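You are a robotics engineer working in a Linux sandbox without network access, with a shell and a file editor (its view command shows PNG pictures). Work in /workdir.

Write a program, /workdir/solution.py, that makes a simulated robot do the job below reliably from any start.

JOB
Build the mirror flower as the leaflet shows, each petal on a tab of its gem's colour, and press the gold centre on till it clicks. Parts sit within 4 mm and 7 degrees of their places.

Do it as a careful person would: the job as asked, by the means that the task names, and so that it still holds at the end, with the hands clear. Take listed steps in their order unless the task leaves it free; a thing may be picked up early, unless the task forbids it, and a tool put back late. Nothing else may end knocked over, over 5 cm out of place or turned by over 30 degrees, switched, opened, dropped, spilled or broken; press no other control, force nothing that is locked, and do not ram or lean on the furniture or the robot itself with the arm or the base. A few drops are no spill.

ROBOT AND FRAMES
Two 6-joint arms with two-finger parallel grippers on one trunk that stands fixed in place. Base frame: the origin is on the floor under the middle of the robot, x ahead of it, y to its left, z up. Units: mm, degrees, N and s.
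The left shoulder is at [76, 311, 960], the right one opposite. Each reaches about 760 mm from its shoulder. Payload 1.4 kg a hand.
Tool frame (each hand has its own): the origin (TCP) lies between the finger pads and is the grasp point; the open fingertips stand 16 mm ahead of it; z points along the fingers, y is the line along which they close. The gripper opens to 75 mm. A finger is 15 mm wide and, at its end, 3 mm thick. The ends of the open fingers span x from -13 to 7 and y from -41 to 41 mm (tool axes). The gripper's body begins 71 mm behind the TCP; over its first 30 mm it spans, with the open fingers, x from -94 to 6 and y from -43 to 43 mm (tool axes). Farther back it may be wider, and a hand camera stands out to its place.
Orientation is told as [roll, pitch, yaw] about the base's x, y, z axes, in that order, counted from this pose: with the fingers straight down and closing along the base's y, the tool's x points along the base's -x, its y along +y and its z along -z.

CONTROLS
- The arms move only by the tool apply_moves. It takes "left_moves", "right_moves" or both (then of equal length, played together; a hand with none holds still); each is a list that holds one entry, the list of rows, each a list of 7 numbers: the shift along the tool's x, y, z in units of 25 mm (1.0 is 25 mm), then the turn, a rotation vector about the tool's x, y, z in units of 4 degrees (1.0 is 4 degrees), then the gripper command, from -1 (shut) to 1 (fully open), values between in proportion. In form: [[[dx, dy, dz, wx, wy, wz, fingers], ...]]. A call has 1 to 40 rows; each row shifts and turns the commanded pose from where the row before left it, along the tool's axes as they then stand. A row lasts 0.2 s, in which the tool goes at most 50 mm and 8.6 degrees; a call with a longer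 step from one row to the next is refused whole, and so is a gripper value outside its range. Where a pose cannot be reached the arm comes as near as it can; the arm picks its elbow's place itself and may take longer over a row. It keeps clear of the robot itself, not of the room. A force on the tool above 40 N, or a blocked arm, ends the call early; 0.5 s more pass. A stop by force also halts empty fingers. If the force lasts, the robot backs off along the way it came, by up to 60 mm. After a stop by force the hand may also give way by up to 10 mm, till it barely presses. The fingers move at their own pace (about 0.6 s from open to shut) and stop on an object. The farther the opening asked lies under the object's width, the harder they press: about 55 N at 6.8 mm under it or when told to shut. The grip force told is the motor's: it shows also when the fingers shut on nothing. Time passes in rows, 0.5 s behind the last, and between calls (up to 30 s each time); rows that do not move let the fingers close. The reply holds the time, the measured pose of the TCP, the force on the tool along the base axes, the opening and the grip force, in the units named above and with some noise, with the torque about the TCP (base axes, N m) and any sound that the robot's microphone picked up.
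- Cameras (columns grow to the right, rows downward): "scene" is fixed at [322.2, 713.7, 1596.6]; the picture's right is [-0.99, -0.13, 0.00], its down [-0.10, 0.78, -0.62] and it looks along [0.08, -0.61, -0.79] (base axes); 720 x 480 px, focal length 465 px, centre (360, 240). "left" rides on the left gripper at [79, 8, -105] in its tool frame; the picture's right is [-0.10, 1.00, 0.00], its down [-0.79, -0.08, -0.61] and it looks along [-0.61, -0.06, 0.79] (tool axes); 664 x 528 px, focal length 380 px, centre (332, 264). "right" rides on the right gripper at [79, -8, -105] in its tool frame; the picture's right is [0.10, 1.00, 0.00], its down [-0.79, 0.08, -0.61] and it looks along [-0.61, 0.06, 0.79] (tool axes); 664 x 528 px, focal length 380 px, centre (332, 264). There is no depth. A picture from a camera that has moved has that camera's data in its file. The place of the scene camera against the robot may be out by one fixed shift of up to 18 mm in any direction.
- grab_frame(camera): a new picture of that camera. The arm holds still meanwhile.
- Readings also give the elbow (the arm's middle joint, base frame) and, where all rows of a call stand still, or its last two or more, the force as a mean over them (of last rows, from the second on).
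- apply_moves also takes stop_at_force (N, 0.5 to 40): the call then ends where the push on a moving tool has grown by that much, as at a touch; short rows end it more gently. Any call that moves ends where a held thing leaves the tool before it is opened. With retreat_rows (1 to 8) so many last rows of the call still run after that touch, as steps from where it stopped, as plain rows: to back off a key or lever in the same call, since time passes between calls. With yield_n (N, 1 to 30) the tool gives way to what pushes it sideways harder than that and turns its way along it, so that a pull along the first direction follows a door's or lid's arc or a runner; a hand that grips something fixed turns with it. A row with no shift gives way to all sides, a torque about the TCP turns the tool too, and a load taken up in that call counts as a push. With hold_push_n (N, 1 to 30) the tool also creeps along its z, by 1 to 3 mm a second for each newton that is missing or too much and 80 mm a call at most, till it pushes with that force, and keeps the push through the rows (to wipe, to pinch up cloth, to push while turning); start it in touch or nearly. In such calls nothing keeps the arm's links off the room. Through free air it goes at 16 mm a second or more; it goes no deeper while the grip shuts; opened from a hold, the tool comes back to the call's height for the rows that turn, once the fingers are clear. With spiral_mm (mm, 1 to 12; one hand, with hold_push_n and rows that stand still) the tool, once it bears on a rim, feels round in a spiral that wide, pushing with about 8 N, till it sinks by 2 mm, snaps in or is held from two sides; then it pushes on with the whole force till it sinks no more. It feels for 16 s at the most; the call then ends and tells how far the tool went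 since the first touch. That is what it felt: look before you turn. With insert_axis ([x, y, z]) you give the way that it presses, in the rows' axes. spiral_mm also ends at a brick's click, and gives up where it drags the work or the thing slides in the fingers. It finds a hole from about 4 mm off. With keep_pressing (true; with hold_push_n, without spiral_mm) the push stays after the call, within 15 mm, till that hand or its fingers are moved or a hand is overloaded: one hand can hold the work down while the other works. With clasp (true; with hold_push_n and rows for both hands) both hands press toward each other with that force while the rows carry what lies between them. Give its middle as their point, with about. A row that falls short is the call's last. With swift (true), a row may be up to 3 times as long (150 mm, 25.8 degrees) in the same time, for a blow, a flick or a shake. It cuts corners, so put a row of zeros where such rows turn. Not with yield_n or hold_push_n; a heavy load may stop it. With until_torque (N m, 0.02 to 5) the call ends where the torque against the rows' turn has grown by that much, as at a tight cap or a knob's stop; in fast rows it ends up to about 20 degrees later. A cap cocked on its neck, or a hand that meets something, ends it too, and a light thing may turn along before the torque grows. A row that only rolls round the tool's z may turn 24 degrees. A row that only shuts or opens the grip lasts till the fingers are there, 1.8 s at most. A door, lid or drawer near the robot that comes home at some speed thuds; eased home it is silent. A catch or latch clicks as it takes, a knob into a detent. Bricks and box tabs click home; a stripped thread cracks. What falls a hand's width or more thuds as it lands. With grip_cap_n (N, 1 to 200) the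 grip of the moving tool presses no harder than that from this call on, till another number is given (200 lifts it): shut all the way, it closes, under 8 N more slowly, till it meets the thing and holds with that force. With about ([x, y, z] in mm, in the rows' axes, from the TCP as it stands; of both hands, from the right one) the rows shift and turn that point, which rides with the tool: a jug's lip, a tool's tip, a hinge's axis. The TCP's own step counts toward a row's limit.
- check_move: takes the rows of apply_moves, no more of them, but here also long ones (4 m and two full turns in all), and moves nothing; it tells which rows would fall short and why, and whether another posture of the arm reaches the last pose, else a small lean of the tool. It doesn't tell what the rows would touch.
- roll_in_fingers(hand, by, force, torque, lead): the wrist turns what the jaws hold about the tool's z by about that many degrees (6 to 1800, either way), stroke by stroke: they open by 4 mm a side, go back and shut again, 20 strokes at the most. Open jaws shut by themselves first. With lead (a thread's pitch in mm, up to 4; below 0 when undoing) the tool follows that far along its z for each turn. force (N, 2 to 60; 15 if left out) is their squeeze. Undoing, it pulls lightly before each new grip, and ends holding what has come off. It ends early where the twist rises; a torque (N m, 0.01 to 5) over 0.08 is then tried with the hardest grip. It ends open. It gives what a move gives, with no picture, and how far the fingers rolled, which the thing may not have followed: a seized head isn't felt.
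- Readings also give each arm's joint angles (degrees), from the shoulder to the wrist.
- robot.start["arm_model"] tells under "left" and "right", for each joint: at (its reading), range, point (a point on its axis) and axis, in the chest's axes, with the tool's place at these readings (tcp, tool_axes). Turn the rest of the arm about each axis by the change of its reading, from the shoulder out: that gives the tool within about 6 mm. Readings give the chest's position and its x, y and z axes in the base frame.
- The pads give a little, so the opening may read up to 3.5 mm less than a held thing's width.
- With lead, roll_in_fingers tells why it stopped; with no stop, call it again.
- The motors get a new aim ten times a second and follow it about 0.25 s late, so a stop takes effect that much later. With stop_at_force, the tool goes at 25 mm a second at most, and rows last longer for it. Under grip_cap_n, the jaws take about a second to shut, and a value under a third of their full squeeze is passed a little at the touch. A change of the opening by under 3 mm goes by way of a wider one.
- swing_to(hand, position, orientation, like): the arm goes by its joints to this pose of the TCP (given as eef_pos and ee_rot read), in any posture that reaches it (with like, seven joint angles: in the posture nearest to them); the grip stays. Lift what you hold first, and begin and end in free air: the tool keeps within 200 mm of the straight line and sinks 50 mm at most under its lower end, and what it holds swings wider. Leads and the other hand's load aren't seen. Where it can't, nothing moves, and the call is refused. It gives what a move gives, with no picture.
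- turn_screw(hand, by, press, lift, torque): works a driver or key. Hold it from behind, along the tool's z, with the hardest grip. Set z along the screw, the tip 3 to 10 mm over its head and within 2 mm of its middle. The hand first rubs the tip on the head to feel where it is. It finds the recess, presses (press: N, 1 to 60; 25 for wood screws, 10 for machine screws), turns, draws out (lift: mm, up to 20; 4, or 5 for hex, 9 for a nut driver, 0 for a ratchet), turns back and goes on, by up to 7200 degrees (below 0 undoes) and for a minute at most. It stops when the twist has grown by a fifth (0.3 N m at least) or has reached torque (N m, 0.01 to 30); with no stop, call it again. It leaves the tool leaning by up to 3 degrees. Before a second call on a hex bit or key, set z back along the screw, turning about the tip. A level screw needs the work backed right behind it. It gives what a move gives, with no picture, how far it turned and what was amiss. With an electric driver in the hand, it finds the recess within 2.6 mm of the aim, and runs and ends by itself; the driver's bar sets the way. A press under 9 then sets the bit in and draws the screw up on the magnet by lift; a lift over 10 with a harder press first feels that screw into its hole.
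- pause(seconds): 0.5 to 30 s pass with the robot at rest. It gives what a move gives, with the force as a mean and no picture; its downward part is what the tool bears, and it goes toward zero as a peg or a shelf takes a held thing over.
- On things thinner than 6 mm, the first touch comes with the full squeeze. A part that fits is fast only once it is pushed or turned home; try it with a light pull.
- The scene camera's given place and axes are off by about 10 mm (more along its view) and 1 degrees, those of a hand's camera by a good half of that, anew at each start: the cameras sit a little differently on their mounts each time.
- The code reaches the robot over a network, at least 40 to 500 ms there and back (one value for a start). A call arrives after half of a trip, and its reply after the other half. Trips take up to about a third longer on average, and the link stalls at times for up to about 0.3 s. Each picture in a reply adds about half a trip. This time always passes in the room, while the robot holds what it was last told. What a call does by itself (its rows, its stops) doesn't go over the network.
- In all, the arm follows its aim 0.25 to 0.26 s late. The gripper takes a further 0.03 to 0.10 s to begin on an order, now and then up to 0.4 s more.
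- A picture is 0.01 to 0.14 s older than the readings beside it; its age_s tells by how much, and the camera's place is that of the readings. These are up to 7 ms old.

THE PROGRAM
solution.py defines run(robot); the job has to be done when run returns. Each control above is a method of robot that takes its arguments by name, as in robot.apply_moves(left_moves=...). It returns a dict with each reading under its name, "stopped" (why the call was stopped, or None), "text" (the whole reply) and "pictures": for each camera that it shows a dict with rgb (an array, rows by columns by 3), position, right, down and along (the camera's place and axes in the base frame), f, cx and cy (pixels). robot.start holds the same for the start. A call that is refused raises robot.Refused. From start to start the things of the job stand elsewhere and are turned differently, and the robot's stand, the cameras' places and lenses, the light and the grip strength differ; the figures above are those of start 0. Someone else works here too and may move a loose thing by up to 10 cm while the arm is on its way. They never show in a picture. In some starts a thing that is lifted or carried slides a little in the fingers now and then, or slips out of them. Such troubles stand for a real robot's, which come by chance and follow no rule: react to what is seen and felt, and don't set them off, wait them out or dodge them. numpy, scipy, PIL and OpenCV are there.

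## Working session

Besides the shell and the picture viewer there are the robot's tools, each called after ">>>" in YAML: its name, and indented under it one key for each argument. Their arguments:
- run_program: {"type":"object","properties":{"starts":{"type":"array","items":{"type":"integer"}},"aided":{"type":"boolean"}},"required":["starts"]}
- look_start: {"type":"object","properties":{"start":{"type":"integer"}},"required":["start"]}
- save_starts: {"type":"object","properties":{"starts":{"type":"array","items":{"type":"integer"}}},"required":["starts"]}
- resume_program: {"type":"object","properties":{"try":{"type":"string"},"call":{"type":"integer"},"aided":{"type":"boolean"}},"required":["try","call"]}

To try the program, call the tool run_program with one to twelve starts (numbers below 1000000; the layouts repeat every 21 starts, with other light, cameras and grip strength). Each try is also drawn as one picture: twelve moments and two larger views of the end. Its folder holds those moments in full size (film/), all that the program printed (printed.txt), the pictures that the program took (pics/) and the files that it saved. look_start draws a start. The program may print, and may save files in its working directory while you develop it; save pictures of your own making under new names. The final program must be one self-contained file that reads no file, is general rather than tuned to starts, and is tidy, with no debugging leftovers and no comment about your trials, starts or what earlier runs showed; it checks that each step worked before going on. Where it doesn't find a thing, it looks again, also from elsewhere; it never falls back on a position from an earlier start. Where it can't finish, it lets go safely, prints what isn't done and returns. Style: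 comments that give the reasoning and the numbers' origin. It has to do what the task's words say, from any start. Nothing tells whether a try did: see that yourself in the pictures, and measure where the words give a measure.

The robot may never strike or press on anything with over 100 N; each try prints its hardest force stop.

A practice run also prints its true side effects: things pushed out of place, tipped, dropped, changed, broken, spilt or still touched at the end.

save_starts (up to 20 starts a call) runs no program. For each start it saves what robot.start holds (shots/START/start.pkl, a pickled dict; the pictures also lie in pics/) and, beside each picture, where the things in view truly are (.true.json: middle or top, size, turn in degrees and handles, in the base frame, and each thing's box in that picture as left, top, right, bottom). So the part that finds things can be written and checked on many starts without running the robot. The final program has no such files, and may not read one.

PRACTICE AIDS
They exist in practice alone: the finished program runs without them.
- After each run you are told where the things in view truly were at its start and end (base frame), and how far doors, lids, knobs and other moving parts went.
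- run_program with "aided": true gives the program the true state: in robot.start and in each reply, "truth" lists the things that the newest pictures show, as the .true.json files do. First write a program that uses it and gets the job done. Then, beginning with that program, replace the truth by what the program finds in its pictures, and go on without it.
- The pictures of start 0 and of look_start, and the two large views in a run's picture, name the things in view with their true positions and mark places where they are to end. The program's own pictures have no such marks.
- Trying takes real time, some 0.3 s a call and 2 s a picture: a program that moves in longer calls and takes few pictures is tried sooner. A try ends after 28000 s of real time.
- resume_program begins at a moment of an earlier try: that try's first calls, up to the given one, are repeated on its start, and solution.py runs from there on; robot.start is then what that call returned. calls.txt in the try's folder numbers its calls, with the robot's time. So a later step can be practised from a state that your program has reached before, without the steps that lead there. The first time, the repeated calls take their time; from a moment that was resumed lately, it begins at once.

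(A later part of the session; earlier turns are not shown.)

View /workdir/v.png

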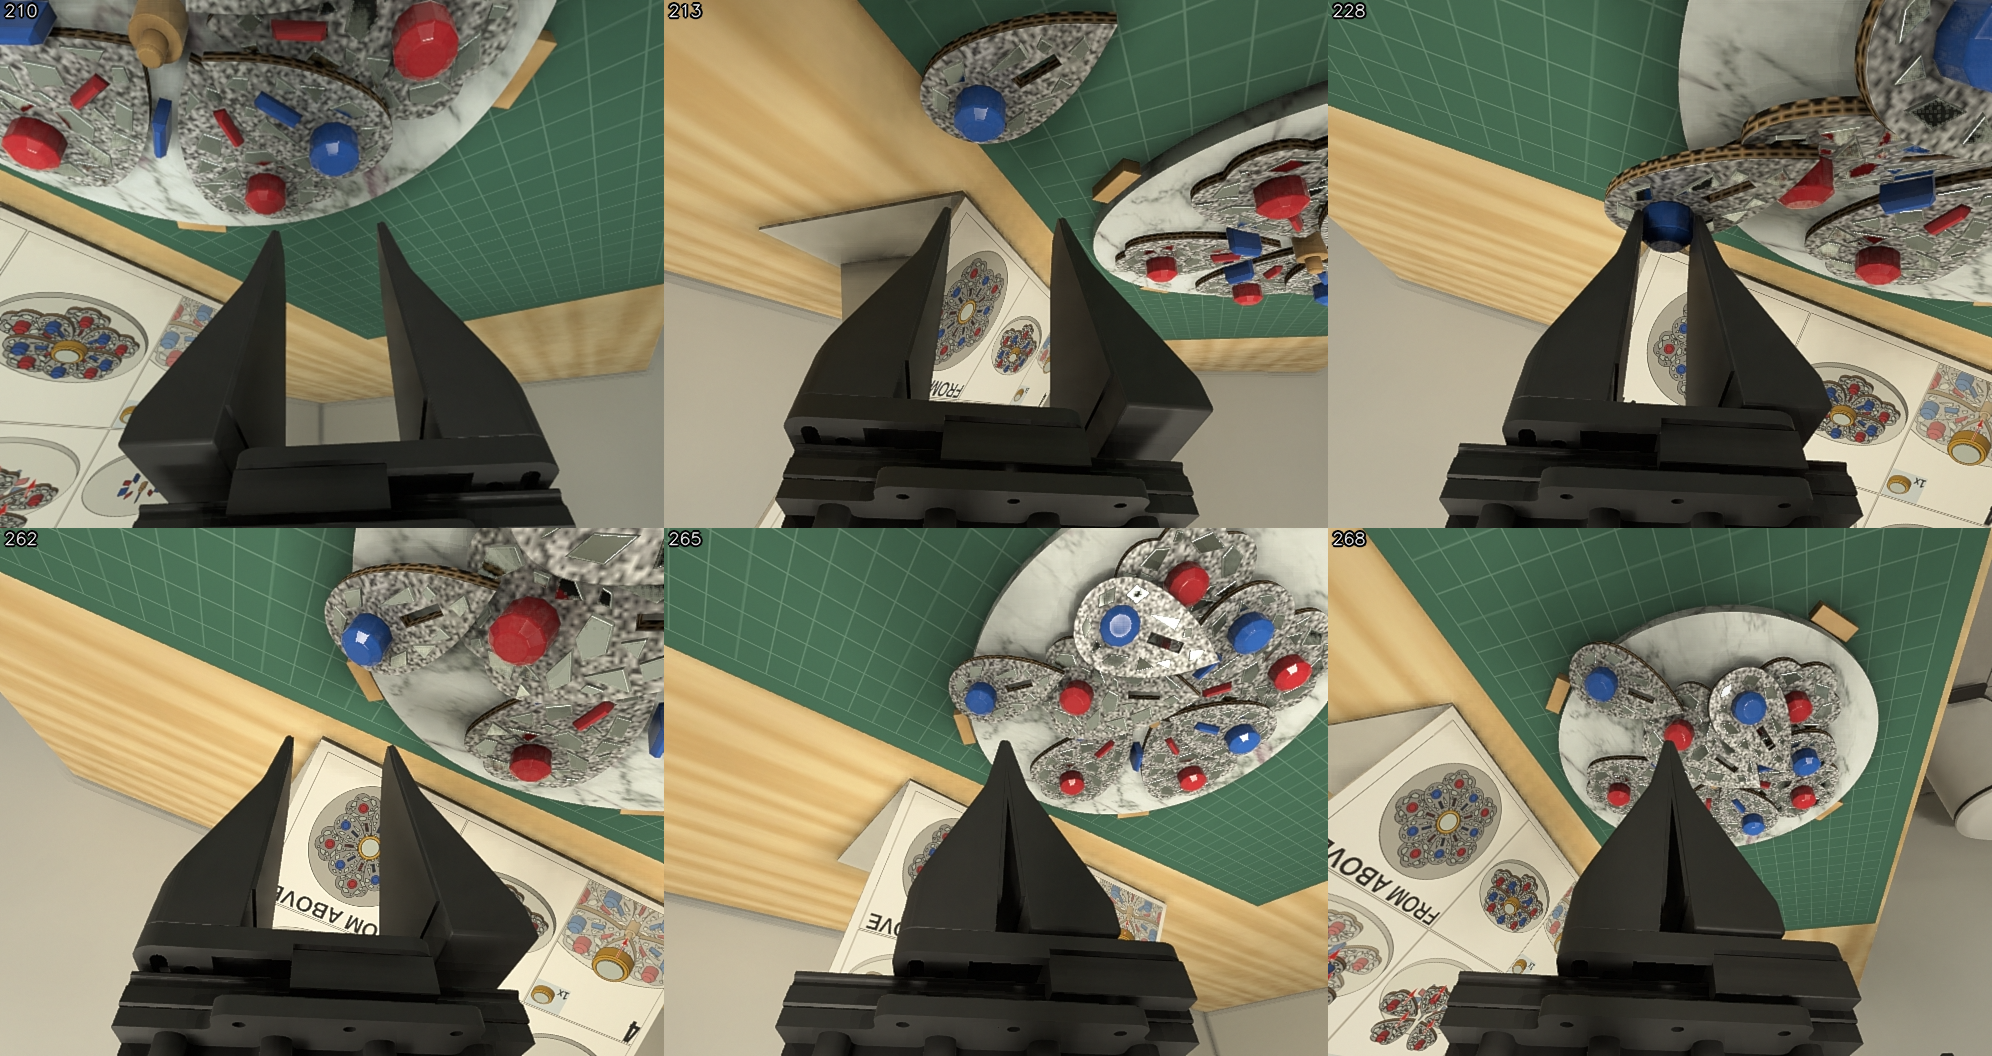

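```bash
cd /workdir && wc -l final.py && sed -n 1,420p final.py
```

```text
1516 final.py
"""Build the mirror flower in the leaflet's order: five large petals on the red tabs, five small
ones on the blue tabs, then the gold centre, pressed on till it snaps.

A slot has under half a millimetre of play on its tab, and the soft arms lie millimetres and
degrees off their readings. So everything is measured with the hand cameras:

1. Each camera is placed on its hand by its view of the fingers. A few views of the disc then
   give the disc's pose and the errors of that arm.
2. The loose parts are found by their coloured knobs, and each is found again from just above
   before it is gripped, since someone may have moved it.
3. The held part and the tabs are measured in one picture, and the arm is nudged till the hole
   stands over its post. Then the part is lowered and let go.
4. A seat counts as filled only once a picture shows its part there.
"""
import itertools
from collections import namedtuple

import cv2
import numpy as np
from scipy.optimize import least_squares, linear_sum_assignment
from scipy.spatial.transform import Rotation


# ---------------------------------------------------------------------------------------------
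# Poses are 4 x 4 matrices in mm; a twist is a turn vector in degrees and then a shift.
# ---------------------------------------------------------------------------------------------


def pose(turn=np.eye(3), at=(0, 0, 0)):
    T = np.eye(4)
    T[:3, :3], T[:3, 3] = turn, at
    return T


def shift(x=0, y=0, z=0):
    return pose(at=(x, y, z))


def inv(T):
    return pose(T[:3, :3].T, -T[:3, :3].T @ T[:3, 3])


def put(T, points):
    """Carry points by one pose, or one point by an array of poses."""
    return np.asarray(points, float) @ np.swapaxes(T[..., :3, :3], -1, -2) + T[..., :3, 3]


def about(axis, degrees):
    c, s = np.cos(np.radians(degrees)), np.sin(np.radians(degrees))
    i, j = (axis + 1) % 3, (axis + 2) % 3
    T = np.eye(4)
    T[i, i], T[i, j], T[j, i], T[j, j] = c, -s, s, c
    return T


def rx(degrees):
    return about(0, degrees)


def ry(degrees):
    return about(1, degrees)


def rz(degrees):
    return about(2, degrees)


def twist(v):
    return pose(Rotation.from_rotvec(v[:3], degrees=True).as_matrix(), v[3:6])


def untwist(T):
    return np.r_[Rotation.from_matrix(T[:3, :3]).as_rotvec(degrees=True), T[:3, 3]]


def wrap(degrees):
    return (degrees + 180) % 360 - 180


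def bearing(v):
    """A vector's direction about the vertical."""
    return np.degrees(np.arctan2(v[1], v[0]))


def slope(T):
    """Angle between a part's z and the vertical."""
    return np.degrees(np.arccos(np.clip(T[2, 2], -1, 1)))


def gap(A, B):
    """Level distance between the origins of two poses."""
    return np.hypot(*(A[:2, 3] - B[:2, 3]))


def jacobian(f, x, step=1e-3):
    y = f(x)
    return np.array([(f(x + step * e) - y) / step for e in np.eye(len(x))]).T


# ---------------------------------------------------------------------------------------------
# The arm's six joints. Lengths and ranges are those of robot.start["arm_model"]; `side` is +1
# for the left arm and -1 for the right.
# ---------------------------------------------------------------------------------------------

DOWN = np.diag([-1., 1, -1, 1])   # the tool's pose from which its orientation is told
UPPER_ARM, FOREARM, FOREARM_OFFSET, WRIST = 264, 245, 60, 74
TCP_IN_WRIST = np.array([44, 0, 166.3])
# The ranges less some 5 degrees for the lead over friction. The elbow is straight at 14; below 28
# its friction alone can read as a force that stops the arm, and above 147 the hand meets the trunk.
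LOWEST = np.array([-140, -80, 28, -84, 8, -113])
HIGHEST = np.array([140, 110, 147, 84, 172, 113])


def shoulder(side):
    return np.array([60., 300 * side, 960])


def hand(heading, lean):
    """The fingers point down, leaning out by `lean` toward `heading`; the camera is behind them."""
    return rz(heading) @ ry(-lean) @ DOWN


def heading_of(T):
    return bearing(T[:3, 1]) - 90


def forward(side, q):
    """The tool's pose for these joint angles."""
    return (shift(*shoulder(side)) @ rz(-side * q[0]) @ shift(x=20) @ ry(q[1])
            @ shift(z=UPPER_ARM) @ ry(q[2]) @ shift(-FOREARM_OFFSET, 0, FOREARM) @ ry(q[3])
            @ shift(z=WRIST) @ rx(-side * (q[4] - 90)) @ rz(-side * q[5]) @ shift(*TCP_IN_WRIST))


def backward(side, T):
    """Joint angles with the elbow up, for one pose or an array of them. A pose out of reach
    gives angles at their limits."""
    x, y, z, at = (np.moveaxis(T[..., :3, n], -1, 0) for n in range(4))
    wrist = ((at - TCP_IN_WRIST[0] * x - TCP_IN_WRIST[2] * z).T - shoulder(side)).T
    swing = np.arctan2(wrist[1], wrist[0])
    c, s = np.cos(swing), np.sin(swing)
    pitch = np.arctan2(z[0] * c + z[1] * s, z[2]) % (2 * np.pi)
    r = np.hypot(wrist[0], wrist[1]) - WRIST * np.sin(pitch) - 20
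    h = wrist[2] - WRIST * np.cos(pitch)
    fore, kink = np.hypot(FOREARM, FOREARM_OFFSET), np.arctan2(FOREARM_OFFSET, FOREARM)
    cosine = (r * r + h * h - UPPER_ARM ** 2 - fore ** 2) / (2 * UPPER_ARM * fore)
    bend = np.arccos(np.clip(cosine, -1, 1)).clip(*np.radians([LOWEST[2], HIGHEST[2]]) - kink)
    upper = np.arctan2(r, h) - np.arctan2(fore * np.sin(bend), UPPER_ARM + fore * np.cos(bend))
    ahead = np.array([c * np.cos(pitch), s * np.cos(pitch), -np.sin(pitch)])
    angles = [-side * swing, upper, bend + kink, pitch - upper - bend - kink,
              np.pi / 2 + side * np.arcsin(np.clip(z[1] * c - z[0] * s, -1, 1)),
              side * np.arctan2((y * ahead).sum(0), (x * ahead).sum(0))]
    return np.degrees(np.stack(angles, -1)).clip(LOWEST, HIGHEST)


def room(links):
    """Degrees left to the nearest joint limit; 0 for a pose out of reach."""
    return np.minimum(links - LOWEST, HIGHEST - links).min(-1)


# ---------------------------------------------------------------------------------------------
# The kit and the fingers, as measured from camera pictures. A shape is a convex "solid", a flat
# "face" or a "hole" in a face; its colour tells it from its surroundings.
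# ---------------------------------------------------------------------------------------------

Shape = namedtuple("Shape", "kind colour points")

# The three kinds of part go by their colour, and are listed in the leaflet's order.
NAME = {"red": "large petal", "blue": "small petal", "gold": "gold centre"}
KIND_OF = ["red", "blue"] * 5 + ["gold"]   # seat k is the tab at 36 k degrees; the last is the peg
PLATE = 6                                  # a petal's thickness
SLOT = 45                                  # radius of the tabs, and so x of a petal's slot
# Heights above the disc: the top of the tab or peg, and the underside of the seated part.
POST = {"red": 11, "blue": 18, "gold": 24.1}
SEAT = {"red": 0, "blue": 7, "gold": 15}
# In a part's own frame: its hole, and the knob by which it is held (a petal's gem).
HOLE = {"red": (SLOT, 0, 0), "blue": (SLOT, 0, 0), "gold": (0, 0, 0)}
KNOB = {"red": (86, 0, 14), "blue": (72, 0, 14), "gold": (0, 0, 7)}
KNOB_WIDTH = {"red": 20, "blue": 20, "gold": 54}
MAT, TABLE = -10, -18                      # their tops against the disc's
MAT_REACH = np.array([[-177, -420], [153, 420]])   # the mat's corners, from the disc's middle
DISC_RADIUS = 130
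CLEATS = 18                                # how far these stand out around the disc
HALF_OUTLINE = {
    "red": [(14, 0), (19.8, 5.4), (27.4, 12.4), (35.2, 18.5), (43.4, 23.5), (51.6, 27.6),
            (60, 31.1), (68.1, 33.8), (76.3, 35.7), (82.2, 36.6), (87.2, 36.9), (92.2, 36.5),
            (97, 35.3), (101.2, 32.9), (104.2, 29.1), (106.4, 25.1), (106.9, 20.6), (106.8, 16.7),
            (110.3, 14.3), (113.5, 11.4), (115.7, 7.7), (116.8, 4), (117.2, 0)],
    "blue": [(14, 0), (19.9, 4.4), (27.6, 10.2), (35.6, 15.1), (43.7, 18.9), (51.9, 21.8),
             (58.1, 23.4), (64.1, 24.5), (69.1, 24.9), (73.5, 24.6), (78.1, 23.7), (82.2, 22.1),
             (86.4, 19.8), (90, 16.6), (92.9, 12.8), (94.9, 8.6), (96, 4.2), (96.4, 0)]}


def rings(profile, corners=24, x=0):
    """Points of a turned body with the given (radius, height) steps."""
    a = np.arange(corners) * 2 * np.pi / corners
    return np.vstack([np.c_[x + r * np.cos(a), r * np.sin(a), np.full(corners, z)]
                      for r, z in profile])


def oblong(length, width, z):
    """A rectangle about the middle of a slot or tab."""
    return np.array([[SLOT + a * length / 2, b * width / 2, z]
                     for a, b in ((-1, -1), (1, -1), (1, 1), (-1, 1))])


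def outline(colour, z):
    """A petal's rim at a height over its underside."""
    half = np.array(HALF_OUTLINE[colour])
    whole = np.vstack([half, half[-2:0:-1] * [1, -1]])
    return np.c_[whole, np.full(len(whole), z)]


def tab(k, foot=0):
    """The tab of seat k, from a height up. Its hipped roof steers a slot that is 2 mm off."""
    top = POST[KIND_OF[k]]
    body = np.vstack([oblong(18, 5, foot), oblong(18, 5, top - 3.55), oblong(14.6, 1.6, top)])
    return Shape("solid", KIND_OF[k], put(rz(36 * k), body))


def petal(colour):
    """x runs from the flower's middle through the slot to the gem; z = 0 is the underside."""
    gem = rings([(10.38, 6), (10.38, 16.4), (5.9, 20)], 12, KNOB[colour][0])
    return [Shape("solid", colour, gem), Shape("face", "grey", outline(colour, PLATE)),
            Shape("hole", "grey", oblong(18.75, 5.7, PLATE))]


def bulk(kind):
    """The solids of a part, which hide what is behind them."""
    if kind == "gold":
        return PART[kind][:1]
    plate = np.vstack([outline(kind, 0), outline(kind, PLATE)])
    return [PART[kind][0], Shape("solid", None, plate)]


def finger(side, opening):
    """One finger's outline as its hand's camera sees it, in the tool's frame."""
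    edge = np.array([(6, 24.5, -60), (6.9, 23.2, -50.5), (6.9, 7.4, -13), (6.9, 2.5, 14.4),
                     (6, 0, 14.4), (-3.9, 0, 13.8), (-17, 0, 1.2), (-45, 0.7, -38.4),
                     (-60, 0.7, -60)])
    return Shape("face", "black", (edge + [0, opening / 2, 0]) * [1, side, 1])


DISC = [tab(k) for k in range(10)] + [
    Shape("solid", "wood", rings([(8, 0), (8, 14.6)])),                    # the peg
    Shape("solid", "wood", rings([(3.8, 15), (3.8, 22.9), (2.6, 24.1)])),  # and its pin
    Shape("face", "white", rings([(DISC_RADIUS, 0)], 128))]
# The first shape of a part is its knob.
PART = {"red": petal("red"), "blue": petal("blue"),
        "gold": [Shape("solid", "gold", rings([(27, 0), (27, 11.5), (24.6, 14)], 48)),
                 Shape("hole", "gold", rings([(20, 14.7)], 48))]}          # its mirror
SEATS = [rz(36 * k) @ shift(z=SEAT[kind]) for k, kind in enumerate(KIND_OF)]
PALM = Shape("solid", "black", np.array(list(itertools.product((-60, 8), (-70, 70), (-75, -55)))))


# ---------------------------------------------------------------------------------------------
# Vision: known shapes are laid over a picture and drawn to the edges in it.
# ---------------------------------------------------------------------------------------------

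LINEAR = ((np.arange(256) / 255) ** 2.2).astype(np.float32)   # undoes the cameras' gamma
MAT_COLOUR = np.array([.39, 1, .66])   # in linear light in which the marble is white
# The least step across an edge, as a share of the brightness there, that isn't grain or shading.
LEAST_STEP = {"red": .08, "blue": .06, "gold": .3, "wood": .05, "grey": .25, "white": .15,
              "black": .3}

Fit = namedtuple("Fit", "pose cov hits seen")


def white_balance(rgb):
    """Gains that give the green mat its known colour, or None if it isn't in view."""
    image = cv2.blur(LINEAR[rgb], (3, 3))
    r, g, b = image.transpose(2, 0, 1)
    mat = (g * g > 2.6 * r * b) & (g > 1.15 * r) & (g > .8 * b) & (g > .03)
    if mat.sum() < 3000:
        return None
    return np.float32(MAT_COLOUR / np.median(image[mat] / g[mat][:, None], 0))


def sample(image, uv):
    """An image's values between its pixels."""
    flat = np.float32(uv).reshape(len(uv), -1, 2)
    values = cv2.remap(image, flat, None, cv2.INTER_LINEAR, borderMode=cv2.BORDER_REPLICATE)
    return values.reshape(uv.shape[:-1])


class Picture:
    """All poses given to a picture are in its camera's frame."""

    def __init__(self, shot, gains):
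        self.rgb = shot["rgb"]
        self.focal = shot["f"]
        self.middle = np.array([shot["cx"], shot["cy"]]) - .5
        self.size = np.array(self.rgb.shape[1::-1])
        image = LINEAR[self.rgb]
        # Clipped highlights are white already: the gains would tint them.
        clipped = np.clip((image.max(2, keepdims=True) - .8) * 5, 0, 1)
        image = image * (gains + (1 - gains) * clipped)
        r, g, b = image.transpose(2, 0, 1)
        low, self.light = np.minimum(np.minimum(r, g), b), np.maximum(np.maximum(r, g), b)
        # Each map is high on its colour and low on what that colour may lie against.
        self.maps = {"red": r - (g + b) / 2, "blue": b - (r + g) / 2, "gold": r - 4 * b,
                     "wood": r - b, "grey": 2 * low - self.light, "white": low,
                     "black": -self.light}
        # The petals are both grey and speckled; mat and table aren't grey, and marble is smooth.
        level = np.log(self.light + .02)
        speckle = cv2.blur(abs(level - cv2.blur(level, (5, 5))), (5, 5))
        grey = cv2.blur((self.maps["grey"] / (self.light + .02)).clip(-.1, .4), (3, 3))
        self.glitter = np.minimum(2 * grey + .2, speckle / .08)
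        # Ratios of the channels hold in light and shade; the small offsets keep out dark grain.
        r, g, b = cv2.GaussianBlur(image, (0, 0), .7).transpose(2, 0, 1)
        self.patches = {"red": np.maximum(g, b) < .38 * r - .004, "blue": r + g < b - .008,
                        "gold": (b < .2 * r - .002) & (g > .38 * r)}
        self.hidden = np.zeros(r.shape, bool)

    def project(self, P):
        return P[..., :2] / np.maximum(P[..., 2:], 1) * self.focal + self.middle

    def shows(self, P, border=4):
        """Which of these points are in view, and not behind the fingers or what they hold."""
        uv = self.project(P)
        inside = (P[..., 2] > 20) & (uv > border).all(-1) & (uv < self.size - 1 - border).all(-1)
        u, v = np.moveaxis(np.int32(np.where(inside[..., None], uv, 0).round()), -1, 0)
        return inside & ~self.hidden[v, u]

    def on_level(self, camera, uv, z):
        """Where the rays through these pixels meet the height z, for a camera at that pose."""
        rays = np.c_[(uv - self.middle) / self.focal, np.ones(len(uv))] @ camera[:3, :3].T
        return camera[:3, 3] + rays * (z - camera[2, 3]) / np.minimum(rays[:, 2:], -1e-3)

    def rim(self, T, shape):
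        """The points of a shape that form its outline in the picture."""
        if shape.kind != "solid":
            return shape.points
        uv = np.float32(self.project(put(T, shape.points)))
        return shape.points[cv2.convexHull(uv, returnPoints=False)[:, 0]]

    def mask(self, T, shape, grow=2):
        """The pixels that a shape covers, and a margin around them."""
        uv = np.int32(self.project(put(T, self.rim(T, shape))).clip(-2e4, 2e4).round())
        painted = np.zeros(self.hidden.shape, np.uint8)
        cv2.fillPoly(painted, [uv], 1)
        cv2.polylines(painted, [uv], True, 1, 2 * grow + 1)
        return painted > 0

    def hide(self, T, shapes):
        for shape in shapes:
            self.hidden |= self.mask(T, shape, 4)

    def blobs(self, colour):
        """Middles and widths of the patches of a colour."""
        stats = cv2.connectedComponentsWithStats(np.uint8(self.patches[colour] & ~self.hidden))[2]
        stats = stats[1:][stats[1:, 4] >= 12]
        return stats[:, :2] + (stats[:, 2:4] - 1) / 2, stats[:, 2:4].max(1)

    def tinted(self, T, shape):
        """The share of a shape's place that has its colour; 0 if it is mostly out of view."""
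        if self.shows(put(T, shape.points)).mean() < .6:
            return 0
        return self.patches[shape.colour][self.mask(T, shape, 0) & ~self.hidden].mean()

    def marks(self, T, shape):
        """Points 3 pixels apart on a shape's rim, clear of corners, and the rim's normals."""
        X = self.rim(T, shape)
        P = put(T, X)
        run = np.roll(self.project(P), -1, 0) - self.project(P)
        length = np.maximum(np.linalg.norm(run, axis=1), 1e-9)
        way = run / length[:, None]
        ahead = (P[:, 2] > 20) & (np.roll(P[:, 2], -1) > 20) & (length < 1500)
        ends = np.r_[0, np.cumsum(length * ahead)]
        along = np.arange(1.5, ends[-1], 3)
        a = np.searchsorted(ends, along) - 1
        b, along = (a + 1) % len(X), along - ends[a]
        corner = (way * np.roll(way, 1, 0)).sum(1) < .85
        points = X[a] + (X[b] - X[a]) * (along / length[a])[:, None]
        keep = ~(corner[a] & (along < 1.5)) & ~(corner[b] & (length[a] - along < 1.5))
        keep &= self.shows(put(T, points))
        out = np.sign(np.cross(P, np.roll(P, -1, 0)).sum(0) @ P.mean(0))
        out *= -1 if shape.kind == "hole" else 1
        return points[keep], way[a[keep]][:, ::-1] * [out, -out]

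    def steps(self, colour, uv, normals, reach):
        """How far along each normal the colour ends, and how clearly."""
        d = np.arange(-reach - 3, reach + 3.01, .5)
        sideways = np.arange(-1, 2)[:, None] * (normals[:, ::-1] * [1, -1])[:, None, None]
        grid = uv[:, None, None] + d[:, None, None] * normals[:, None, None] + sideways
        x = np.arange(-5, 6) * .5
        kernel = -x * np.exp(-x * x / 2)   # the slope of an edge that is blurred by one pixel
        windows = np.lib.stride_tricks.sliding_window_view
        step = windows(sample(self.maps[colour], grid).mean(2), 11, 1) @ kernel / kernel[:5].sum()
        contrast = step / (windows(sample(self.light, grid[:, :, 1]), 11, 1).mean(2) + .02)
        before, here, after, d = step[:, :-2], step[:, 1:-1], step[:, 2:], d[6:-6]
        clarity = np.minimum(contrast[:, 1:-1], 1) * (here >= before) * (here >= after)
        # The clearest peak wins, a near one sooner than a far one; a parabola places it finely.
        best = np.arange(len(uv)), np.argmax(clarity * np.exp(-.5 * (d / reach) ** 2), 1)
        bend = np.minimum(before - 2 * here + after, -1e-9)[best]
        return d[best[1]] + np.clip((before - after)[best] / bend / 4, -.5, .5), clarity[best]

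    def edges(self, T, shapes, reach, covers):
        """Rim points with the edges found for them. A solid or a cover hides what is lower."""
        blinds = [(s, self.mask(T, s), s.points[:, 2].max() - .3)
                  for s in [*shapes, *covers] if s.kind == "solid"]
        found = []
        for n, shape in enumerate(shapes):
            X, normals = self.marks(T, shape)
            uv = self.project(put(T, X))
            u, v = np.int32(uv.round()).T
            free = np.ones(len(X), bool)
            for other, mask, top in blinds:
                if other is not shape:
                    free &= ~mask[v, u] | (X[:, 2] > top)
            if free.any():
                X, normals, uv = X[free], normals[free], uv[free]
                d, clarity = self.steps(shape.colour, uv, normals, reach)
                found.append((X, normals, uv + normals * d[:, None],
                              clarity > LEAST_STEP[shape.colour], np.full(len(X), n)))
        return [np.concatenate(column) for column in zip(*found)]

    def fit(self, shapes, guess, sigma, reaches, pivot=(0, 0, 0), covers=()):
        """The pose near `guess` (spread `sigma`, about `pivot`) that lays the shapes on their
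        edges, sought within each of `reaches` pixels in turn. Tells for each shape how many of
        its rim points were in view and how many of them lie on an edge."""
```

```bash
cd /workdir && sed -n 420,900p final.py
```

```text
        its rim points were in view and how many of them lie on an edge."""
        C, T = shift(*pivot), guess
        # Blur moves the edges of faces and of solids by a fraction of a pixel each: fit that too.
        prior, bloom = np.diag(1 / np.r_[sigma, .25, .25] ** 2), np.zeros(2)
        solid = np.array([s.kind == "solid" for s in shapes])
        for reach in reaches:
            found = self.edges(T, shapes, reach, covers)
            if not found:
                return Fit(guess, np.diag(np.square(sigma)), *np.zeros((2, len(shapes))))
            X, normals, uv, clear, which = found
            kinds = np.c_[solid[which], ~solid[which]] * 1.
            # Gauss-Newton steps, in which edges more than `scale` pixels off count ever less.
            for scale in np.maximum(reach / np.array([2, 2, 4, 4, 4]), .5):
                P = put(T, X)
                miss = ((uv - self.project(P)) * normals).sum(1) - kinds @ bloom
                pull = np.c_[normals, -(normals * P[:, :2]).sum(1) / P[:, 2]]
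                pull = pull * self.focal / P[:, 2:] @ T[:3, :3]
                J = np.c_[np.radians(np.cross(X - pivot, pull)), pull, kinds]
                # Neighbouring points share their errors, so each counts as thrice as uncertain.
                weight = clear / (1 + (miss / scale) ** 2) ** 2 / (3 * scale) ** 2
                cov = np.linalg.inv(J.T @ (J * weight[:, None]) + prior)
                off = np.r_[untwist(inv(guess @ C) @ T @ C), bloom]
                step = cov @ (J.T @ (weight * miss) - prior @ off)
                T, bloom = T @ C @ twist(step) @ inv(C), bloom + step[6:]
        hits = np.bincount(which, clear & (abs(miss) < 1), len(shapes))
        return Fit(T, cov[:6, :6], hits, np.bincount(which, minlength=len(shapes)))


def share(fit, which=slice(None)):
    """The share of the rim points in view that lie on an edge."""
    return np.sum(fit.hits[which]) / max(np.sum(fit.seen[which]), 10)


# ---------------------------------------------------------------------------------------------
# The arms. Their joints are soft springs with friction, so they are steered joint by joint.
# The figures are degrees from the shoulder to the wrist, measured from readings and pictures.
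# ---------------------------------------------------------------------------------------------

FRICTION = np.array([.42, 1.75, .85, 1.15, 1.05, .72])   # a moving joint trails by this much
DROOP = np.array([0, .3, .1, 0, 0, 0])                   # reading less command without friction
PLAY = np.array([.45, .06, .02, .05, .13, .07])          # the link trails this share further
SCATTER = np.array([.1, .2, .3, .2, .1, .1])             # of where a joint comes to rest
MID_POSTURE = np.array([30, 45, 75, 40, 90, 0])
# How far these may be out: each joint's zero, its gain (a radian), the shoulder's place, and the
# fingers' pose on the wrist.
ARM_ERRORS = np.r_[[1.5] * 5, 2.5, [.6] * 6, 3, 3, 1, [.3] * 3, [.8] * 3]
SHOULDER_DIP = np.eye(6)[1]
STEADY_ELBOW = 60   # bent by less, it trembles as the arm moves
FULL_OPENING = 75


class Trouble(Exception):
    """A step didn't work out."""


class Arm:
    """`q` holds the joints' readings and `command` the angles last asked of them."""

    def __init__(self, robot, name, errors):
        self.robot, self.name, self.side = robot, name, 1 if name == "left" else -1
        self.errors = errors             # kept up to date by the calibration
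        self.aperture = FULL_OPENING     # the opening asked for
        self.gains = np.ones(3, np.float32)
        self.sticking = {way: 1.25 * FRICTION for way in (1, -1)}   # see nudge
        self.snapped = False             # whether a catch was heard to take
        self.read(robot.start)
        self.command = self.q.copy()
        shot = robot.start["pictures"][name]
        axes = Rotation.from_matrix(np.c_[shot["right"], shot["down"], shot["along"]])
        self.mount = inv(forward(self.side, self.q)) @ pose(axes.as_matrix(), shot["position"])

    def call(self, control, **arguments):
        """Every move goes through here, so that none falls short unnoticed."""
        try:
            self.read(control(**arguments))
        except self.robot.Refused as refusal:
            raise Trouble(f"the {self.name} arm refused a move: {refusal}")
        if self.reply["stopped"] or "out of reach" in self.reply["text"]:
            raise Trouble(f"the {self.name} arm fell short: {self.reply['stopped'] or 'no reach'}")

    def read(self, reply):
        """The pose is told more finely than the joint angles, so these are worked out from it."""
        roll, pitch, yaw = reply[self.name + "_ee_rot"]
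        T = shift(*reply[self.name + "_eef_pos"]) @ rz(yaw) @ ry(pitch) @ rx(roll) @ DOWN
        self.q = np.delete(reply[self.name + "_joint angles"], 2)
        finer = backward(self.side, T)
        if abs(finer - self.q).max() < .5:
            self.q = finer
        self.opening = reply[self.name + "_width"]
        self.snapped |= any(line.startswith("heard") and ("snap" in line or "click" in line)
                            for line in reply.get("text", "").splitlines())
        self.reply = reply

    @staticmethod
    def misreading(q, errors):
        return errors[:6] + errors[6:12] * np.radians(q - MID_POSTURE)

    def links(self, errors=None):
        """The angles at which the links truly stand."""
        errors = self.errors if errors is None else errors
        lag = np.clip(self.q - self.command, -1.3 * FRICTION, 1.3 * FRICTION)
        return self.q + self.misreading(self.q, errors) + PLAY * lag

    def tool(self, links=None, errors=None):
        """The true pose of the fingers."""
        errors = self.errors if errors is None else errors
        links = self.links(errors) if links is None else links
        return shift(*errors[12:15]) @ forward(self.side, links) @ twist(errors[15:])

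    def camera(self, errors=None):
        return self.tool(errors=errors) @ self.mount

    def solve(self, T):
        """The link angles that truly bring the fingers to a pose."""
        return backward(self.side, shift(*-self.errors[12:15]) @ T @ inv(twist(self.errors[15:])))

    def centred(self, links):
        """The command that would give these link angles if there were no friction."""
        return links - self.misreading(links, self.errors) - DROOP

    def swing(self, T):
        """Go to a pose as the readings have it."""
        yaw, pitch, roll = Rotation.from_matrix((T @ DOWN)[:3, :3]).as_euler("ZYX", degrees=True)
        self.command = backward(self.side, T)
        self.call(self.robot.swing_to, hand=self.name, position=T[:3, 3].tolist(),
                  orientation=[roll, pitch, yaw], like=np.insert(self.command, 2, 0).tolist())

    def play(self, commands, **options):
        """One row for each set of joint commands, or more where a step is too long for a row.
        The robot takes 40 rows a call, of 8.6 degrees and 50 mm at most, in units of 4 and 25."""
        rows, last = [], self.command
        for command in commands:
            step = untwist(inv(forward(self.side, last)) @ forward(self.side, command))
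            parts = int(max(np.linalg.norm(step[:3]) / 8, np.linalg.norm(step[3:]) / 45)) + 1
            rows += list(np.linspace(last, command, parts + 1)[1:])
            last = command
        for first in range(0, len(rows), 40):
            batch = [self.command, *rows[first:first + 40]]
            poses = [forward(self.side, q) for q in batch]
            steps = [untwist(inv(A) @ B) for A, B in zip(poses, poses[1:])]
            grip = 2 * self.aperture / FULL_OPENING - 1
            moves = [[np.r_[s[3:] / 25, s[:3] / 4, grip].tolist() for s in steps]]
            self.call(self.robot.apply_moves, **{self.name + "_moves": moves}, **options)
            self.command = batch[-1]

    def follow(self, path):
        """Take the links along a path, each command leading its joint by the friction. Three more
        rows let the arm come to rest."""
        last, most = self.links(), FRICTION * (1 + PLAY)
        lead, commands = np.clip(self.command - self.centred(last), -most, most), []
        for links in path:
            lead = np.clip(lead + 6 * (links - last), -most, most)
            commands.append(self.centred(links) + lead)
            last = links
        self.play(commands + commands[-1:] * 3)

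    def polar(self, T):
        """A pose as bearing, distance and height from the shoulder, the hand's twist and lean."""
        v, heading = T[:3, 3] - shoulder(self.side), heading_of(T)
        return np.r_[bearing(v), np.hypot(*v[:2]), v[2], wrap(heading - bearing(v)),
                     untwist(inv(hand(heading, 0)) @ T)[:3]]

    def move(self, *goals, pace=40):
        """Go through these poses, easing in and out, at up to `pace` mm a row. The way is an arc
        about the shoulder, on which the hand keeps its height and what it holds stays level. It
        is drawn in where it would stretch the elbow more than its ends do, or to its limit."""
        path, start, pulls = [], self.tool(), np.arange(0, 100, 4)
        for goal in goals:
            a, b = self.polar(start), self.polar(goal)
            first, last = self.solve(start), self.solve(goal)
            turn = max(abs(last - first).max(), np.linalg.norm(untwist(inv(start) @ goal)[:3]))
            rows = int(1.6 * max(np.linalg.norm((goal - start)[:3, 3]), 5 * turn) / pace) + 2
            elbow = np.clip(min(first[2], last[2]), LOWEST[2] + 3, STEADY_ELBOW)
            for t in (1 - np.cos(np.linspace(0, np.pi, rows + 1)[1:])) / 2:
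                swing, r, z, twisted, *lean = a + t * (b - a)
                ways = self.solve(shift(*shoulder(self.side)) @ rz(swing)
                                  @ np.array([shift(r - pull, 0, z) for pull in pulls])
                                  @ hand(twisted, 0) @ twist(np.r_[lean, 0, 0, 0]))
                path.append(np.array([np.interp(elbow, ways[:, 2], joint) for joint in ways.T]))
            start = goal
        self.follow(path)

    def miss(self, goal, point, links=None):
        """The turn and the shift at a point of the tool that are left to the goal (base axes)."""
        T = self.tool(links)
        return np.r_[untwist(goal @ inv(T))[:3], put(goal, point) - put(T, point)]

    def nudge(self, goal, point, weights):
        """One small correction toward a weighted miss below 1; False if none is needed or none
        would help.

        A joint that is eased out of its friction jumps by half a degree. A pulse of two rows
        moves it more finely: by about what the pulse has over a threshold, which differs from
        joint to joint and is learnt from each pulse. Each joint that moves adds its scatter, so
        the set with the least expected miss is taken."""
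        links = self.links()
        miss = weights @ self.miss(goal, point)
        if abs(miss).max() < 1:
            return False
        J = -weights @ jacobian(lambda a: self.miss(goal, point, a), links)
        options = []
        for used in itertools.product((0, 1), repeat=6):
            A = J * used
            change = np.linalg.solve(A.T @ A + .3 * np.eye(6), A.T @ miss)
            noise = np.square(A * np.hypot(SCATTER, .25 * change)).sum()
            options.append((np.square(miss - A @ change).sum() + noise, change))
        change = min(options, key=lambda option: option[0])[1]
        if not change.any():
            return False
        if abs(change / FRICTION).max() > 1.3:   # too far for a pulse
            self.follow([links + change * t for t in (.3, .6, .85, 1)])
            return True
        held, way = self.q - DROOP, np.sign(change)
        threshold = np.where(way > 0, self.sticking[1], -self.sticking[-1])
        pulse = np.where(way, held + threshold + 1.1 * change, self.command)
        stay = np.where(way, held + change + .5 * FRICTION * way, self.command)
        self.play([pulse, pulse, stay, stay])
        short = change - (self.links() - links)
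        for sign in 1, -1:
            self.sticking[sign] = np.clip(self.sticking[sign] + .7 * sign * short * (way == sign),
                                          .6 * FRICTION, 2 * FRICTION)
        return True

    def settle(self, goal, point, weights, tries):
        for _ in range(tries):
            if not self.nudge(goal, point, weights):
                break

    def dip(self, point):
        """How a point of the tool moves for each degree that the shoulder alone lowers it."""
        return put(self.tool(self.links() + SHOULDER_DIP), point) - put(self.tool(), point)

    def sink(self, entry, point, depth):
        """Lower a point of the tool past its height at `entry`, and on by `depth`.

        The first 4 mm past it are the shoulder's alone: friction holds the other joints, so they
        add no scatter. The rest is straight down, while the wrist circles a little beyond its
        friction, which lets a hole slide down its post, or find it if it has come down beside."""
        turn = SHOULDER_DIP * (self.miss(entry, point)[5] - 4) / self.dip(point)[2]
        start = np.where(SHOULDER_DIP, self.q - DROOP + FRICTION, self.command)
        commands = [start + turn * t for t in (0, .35, .7, 1, 1, 1)]
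        down = self.solve(shift(z=4 - depth) @ entry) - self.solve(entry)
        lead = FRICTION * [0, 1, np.sign(down[2]), 0, 0, 0]
        for n, size in enumerate([1, 1.2, 1.4, 1.6, 1.8, 2, 2, 2, 2, 2, 2, 1.5, 1, 0, 0]):
            circle = size * FRICTION * [0, 0, 0, -np.cos(n), np.sin(n), 0]
            commands.append(self.centred(self.links() + turn + down * min((n + 1) / 4, 1))
                            + lead + circle)
        self.play(commands)

    def rise(self, height):
        """Go straight up from wherever a stop or a push has left the arm. The shoulder's command
        first has to cross the friction, which it was leading downward."""
        self.command = self.q.copy()
        start, crossed = forward(self.side, self.q), 2 * FRICTION * SHOULDER_DIP
        try:
            self.play([backward(self.side, shift(z=z) @ start) - crossed
                       for z in np.linspace(0, height, 7)])
        except Trouble:
            pass   # it is enough to know where this has ended
        self.take_bearings()

    def take_bearings(self):
        """Rows are steps from the last command. Where the robot may have changed that by itself,
        set it to where the arm stands."""
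        self.swing(forward(self.side, self.q.clip(LOWEST, HIGHEST)))
        self.play([self.command] * 2)

    def relax(self):
        """Take back half of the command's lead; friction keeps the joints where they are."""
        self.play([(self.command + self.q) / 2])

    def grip(self, aperture):
        """Three rows give the fingers the 0.6 s that they need."""
        self.aperture = aperture
        self.play([self.command] * 3)

    def look(self, masked=True):
        shot = self.robot.grab_frame(camera=self.name)["pictures"][self.name]
        picture = Picture(shot, self.gains)
        if masked:
            picture.hide(inv(self.mount), [finger(1, self.opening), finger(-1, self.opening), PALM])
        return picture

    def find_fingers(self):
        """Each camera sits up to 13 mm off its stated place; its view of the fingers tells where
        it is. Also takes the camera's white balance. False if the fingers don't show clearly."""
        picture = self.look(masked=False)
        gains = white_balance(picture.rgb)
        picture.hidden[385:] = True   # below this the palm is behind the fingers
        fingers, lens = [finger(side, self.opening) for side in (1, -1)], self.mount[:3, 3]
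        rough = [picture.fit(fingers, inv(shift(0, y, z) @ self.mount), [.1] * 3 + [8] * 3,
                             (30, 15, 8, 4), lens) for y in (-7, 0, 7) for z in (-8, 8)]
        place = inv(max(rough, key=lambda fit: fit.hits.sum()).pose)[:3, 3]
        fit = picture.fit(fingers, inv(pose(self.mount[:3, :3], place)), [.4] * 3 + [3] * 3,
                          (3, 2, 2), place)
        if gains is None or share(fit) < .7:
            return False
        self.gains, self.mount = gains, inv(fit.pose)
        return True


class Calibration:
    """A Kalman filter over the disc's pose and both arms' errors, fed by pictures of the disc."""

    def __init__(self):
        # The disc lies level somewhere ahead, at about the height of a work table.
        self.state = np.r_[500, 0, 758, 0, np.zeros(2 * len(ARM_ERRORS))]
        self.cov = np.diag(np.r_[200, 200, 15, 90, ARM_ERRORS, ARM_ERRORS] ** 2)

    @staticmethod
    def span(name):
        """Where an arm's errors stand in the state, after the disc's place and turn."""
        return np.arange(len(ARM_ERRORS)) + 4 + len(ARM_ERRORS) * (name == "right")

    def errors(self, name):
        """A view into the state, which follows it as it changes."""
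        span = self.span(name)
        return self.state[span[0]:span[-1] + 1]

    def disc(self, state=None):
        state = self.state if state is None else state
        return shift(*state[:3]) @ rz(state[3])

    def learn(self, arm, fit):
        """Take in where a picture shows the disc, unless that is at odds with all seen so far."""
        used = np.r_[0:4, self.span(arm.name)]
        state = self.state.copy()

        def miss(x):
            return untwist(inv(fit.pose) @ inv(arm.camera(x[4:])) @ self.disc(x))

        for _ in range(3):
            H = np.zeros((6, len(state)))
            H[:, used] = jacobian(miss, state[used])
            joints = H[:, used[4:10]] * .06   # what the model leaves unexplained at each joint
            noise = fit.cov + joints @ joints.T + np.diag([.08] * 3 + [.25] * 3) ** 2
            weight = np.linalg.inv(H @ self.cov @ H.T + noise)
            surprise = H @ (state - self.state) - miss(state[used])
            gain = self.cov @ H.T @ weight
            state = self.state + gain @ surprise
        if surprise @ weight @ surprise > 80:   # 6 is to be expected of six measured values
            return False
        self.state[:], self.cov = state, self.cov - gain @ H @ self.cov
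        return True


# ---------------------------------------------------------------------------------------------
# What lies where.
# ---------------------------------------------------------------------------------------------

Part = namedtuple("Part", "kind pose")
# A part that lies over the mat's edge or on the tabs is tilted by up to some 25 degrees.
TILTS = np.array([rz(way) @ ry(tilt) @ rz(-way) for tilt in (12, 24) for way in range(0, 360, 45)])


def knob(part):
    return put(part.pose, KNOB[part.kind])


def apart(A, B, point):
    """The turn, and the shift at a point of a part, that take it from one pose to the other."""
    return untwist(inv(A @ shift(*point)) @ B @ shift(*point))


def spot_disc(picture, camera, known):
    """Fit the disc where the red and blue patches form its ring of tabs; None if they don't."""
    blobs = [picture.blobs(colour)[0] for colour in ("red", "blue")]
    if min(map(len, blobs)) < 2:
        return None
    tabs = np.array([shape.points.mean(0) for shape in DISC[:10]])
    turns = np.array([rz(angle) @ shift(x=-SLOT) for angle in range(0, 360, 6)])

    def misses(poses):
        """From each tab to the nearest patch of its colour, in mm across the line of sight."""
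        P = np.stack([put(poses, tab) for tab in tabs], -2)
        uv = picture.project(P)[..., None, :]
        pixels = [np.linalg.norm(uv[..., c::2, :, :] - blobs[c], axis=-1).min(-1) for c in (0, 1)]
        return np.concatenate(pixels, -1) * P[..., 2].mean(-1, keepdims=True) / picture.focal

    def drawn_to_patches(T):
        spread = np.array([4, 4, 4, 20, 20, 20])
        v = least_squares(lambda v: np.r_[misses(T @ twist(v * spread)) / 1.5, v / 2], np.zeros(6),
                          loss="cauchy", max_nfev=40).x
        return T @ twist(v * spread)

    # Each red patch is tried as a tab. Till the arm's errors are known, the camera may be
    # pitched by up to 6 degrees more or less than is read.
    guesses = []
    for pitch in range(-6, 7, 3):
        reds = picture.on_level(camera @ rx(pitch), blobs[0], known[2, 3] + POST["red"] / 2)
        guesses += [inv(camera @ rx(pitch)) @ shift(*red[:2], known[2, 3]) @ turns for red in reds]
    guesses = np.concatenate(guesses)
    matches = np.exp(-misses(guesses) ** 2 / 30).sum(1)
    fit = best_fit((picture.fit(DISC, drawn_to_patches(guesses[n]), [3, 3, 3, 15, 15, 15], reaches)
                    for n in np.argsort(-matches)[:3]
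                    for reaches in ((6, 4, 3, 2, 2), (16, 10, 6, 3, 2, 2))), .8)
    if share(fit) < .6:   # with its tabs on the wrong patches, less than half of it would fit
        return None
    # The ring looks the same every 72 degrees: the turn nearest to the known one is taken.
    turn = rz(72 * round(wrap(bearing(known[:, 0]) - bearing((camera @ fit.pose)[:, 0])) / 72))
    return picture.fit(DISC, fit.pose @ turn, [3, 3, 3, 15, 15, 15], (2, 2))


def turned_to_match(picture, camera, kind, at, tilts):
    """For each tilt, the pose with the knob at this point in which a petal's outline best parts
    its glitter from the plainer things around it. The best match comes first."""
    turns = np.array([rz(angle) @ shift(*-np.array(KNOB[kind])) for angle in range(0, 360, 6)])
    poses = shift(*at) @ tilts[:, None] @ turns
    if kind == "gold":
        return poses[:, 0]
    rim, match = outline(kind, PLATE), 0
    normals = np.cross((0, 0, 1), np.roll(rim, -1, 0) - np.roll(rim, 1, 0))
    for point, normal in zip(rim, normals / np.linalg.norm(normals, axis=1, keepdims=True)):
        # Inside the rim all glitters; on it or just outside is its dark side or something plain.
        across = point + np.outer((-4.5, -3, -1.5, 0, 1.5, 3), normal)
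        P = np.stack([put(inv(camera) @ poses, X) for X in across], 2)
        glitter = sample(picture.glitter, picture.project(P))
        match += (glitter[..., :3].min(2) - glitter[..., 3:].min(2)) * picture.shows(P).all(2)
    return poses[range(len(tilts)), match.argmax(1)][np.argsort(-match.max(1))]


def is_found(fit, least=.45):
    """Speckle and the mat's grid put an edge under up to a third of any outline. On the flower,
    only that half of a petal's outline shows which has its dark side below it."""
    return share(fit) > least and fit.hits.sum() > 25


def best_fit(fits, enough):
    """Fits are made one by one, the likeliest first, till one has that share. A later one has to
    have clearly more hits to be taken."""
    best = None
    for fit in fits:
        best = fit if best is None or fit.hits.sum() > 1.08 * best.hits.sum() else best
        if share(best) > enough:
            break
    return best


class Bench:
    """The loose parts and the filled seats. The mat lies square to the robot, about the disc."""

    def __init__(self, calibration):
        self.disc = calibration.disc
        self.loose, self.filled = [], set()
        self.fastened = False   # a picture can't tell whether the centre has snapped on

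    def parts(self, kind):
        return [part for part in self.loose if part.kind == kind]

    def forget(self, *parts):
        self.loose = [other for other in self.loose if all(other is not part for part in parts)]

    def seated(self):
        return [Part(KIND_OF[k], self.disc() @ SEATS[k]) for k in self.filled]

    def free_seats(self, kind):
        return [k for k, other in enumerate(KIND_OF) if other == kind and k not in self.filled]

    def find_disc(self, picture, camera, also=()):
        """Fit the disc where it is known to be; parts on it hide the feet of the tabs."""
        covers = [shape._replace(points=put(SEATS[k], shape.points))
                  for k in self.filled.union(also) for shape in bulk(KIND_OF[k])]
        guess = inv(camera) @ self.disc()
        return best_fit((picture.fit(DISC, guess, [.5, .5, .5, 3, 3, 3], reaches, covers=covers)
                         for reaches in ((8, 4, 2, 2), (20, 12, 8, 4, 2, 2))), .65)

    def tinted_seats(self, picture, camera):
        """The seats that show the colour of their part's knob."""
        return {k for k, kind in enumerate(KIND_OF)
                if picture.tinted(inv(camera) @ self.disc() @ SEATS[k], PART[kind][0]) > .2}

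    def in_place(self, picture, camera, seats):
        """Those of these seats whose part is seen within 3 mm and 5 degrees of its place (the job
        allows 4 and 7), a petal with the tab standing out of its slot. Disc and part are measured
        in the same picture."""
        likely = self.tinted_seats(picture, camera) & seats
        if not likely:
            return likely
        disc = self.find_disc(picture, camera, likely)

        def sits(k):
```

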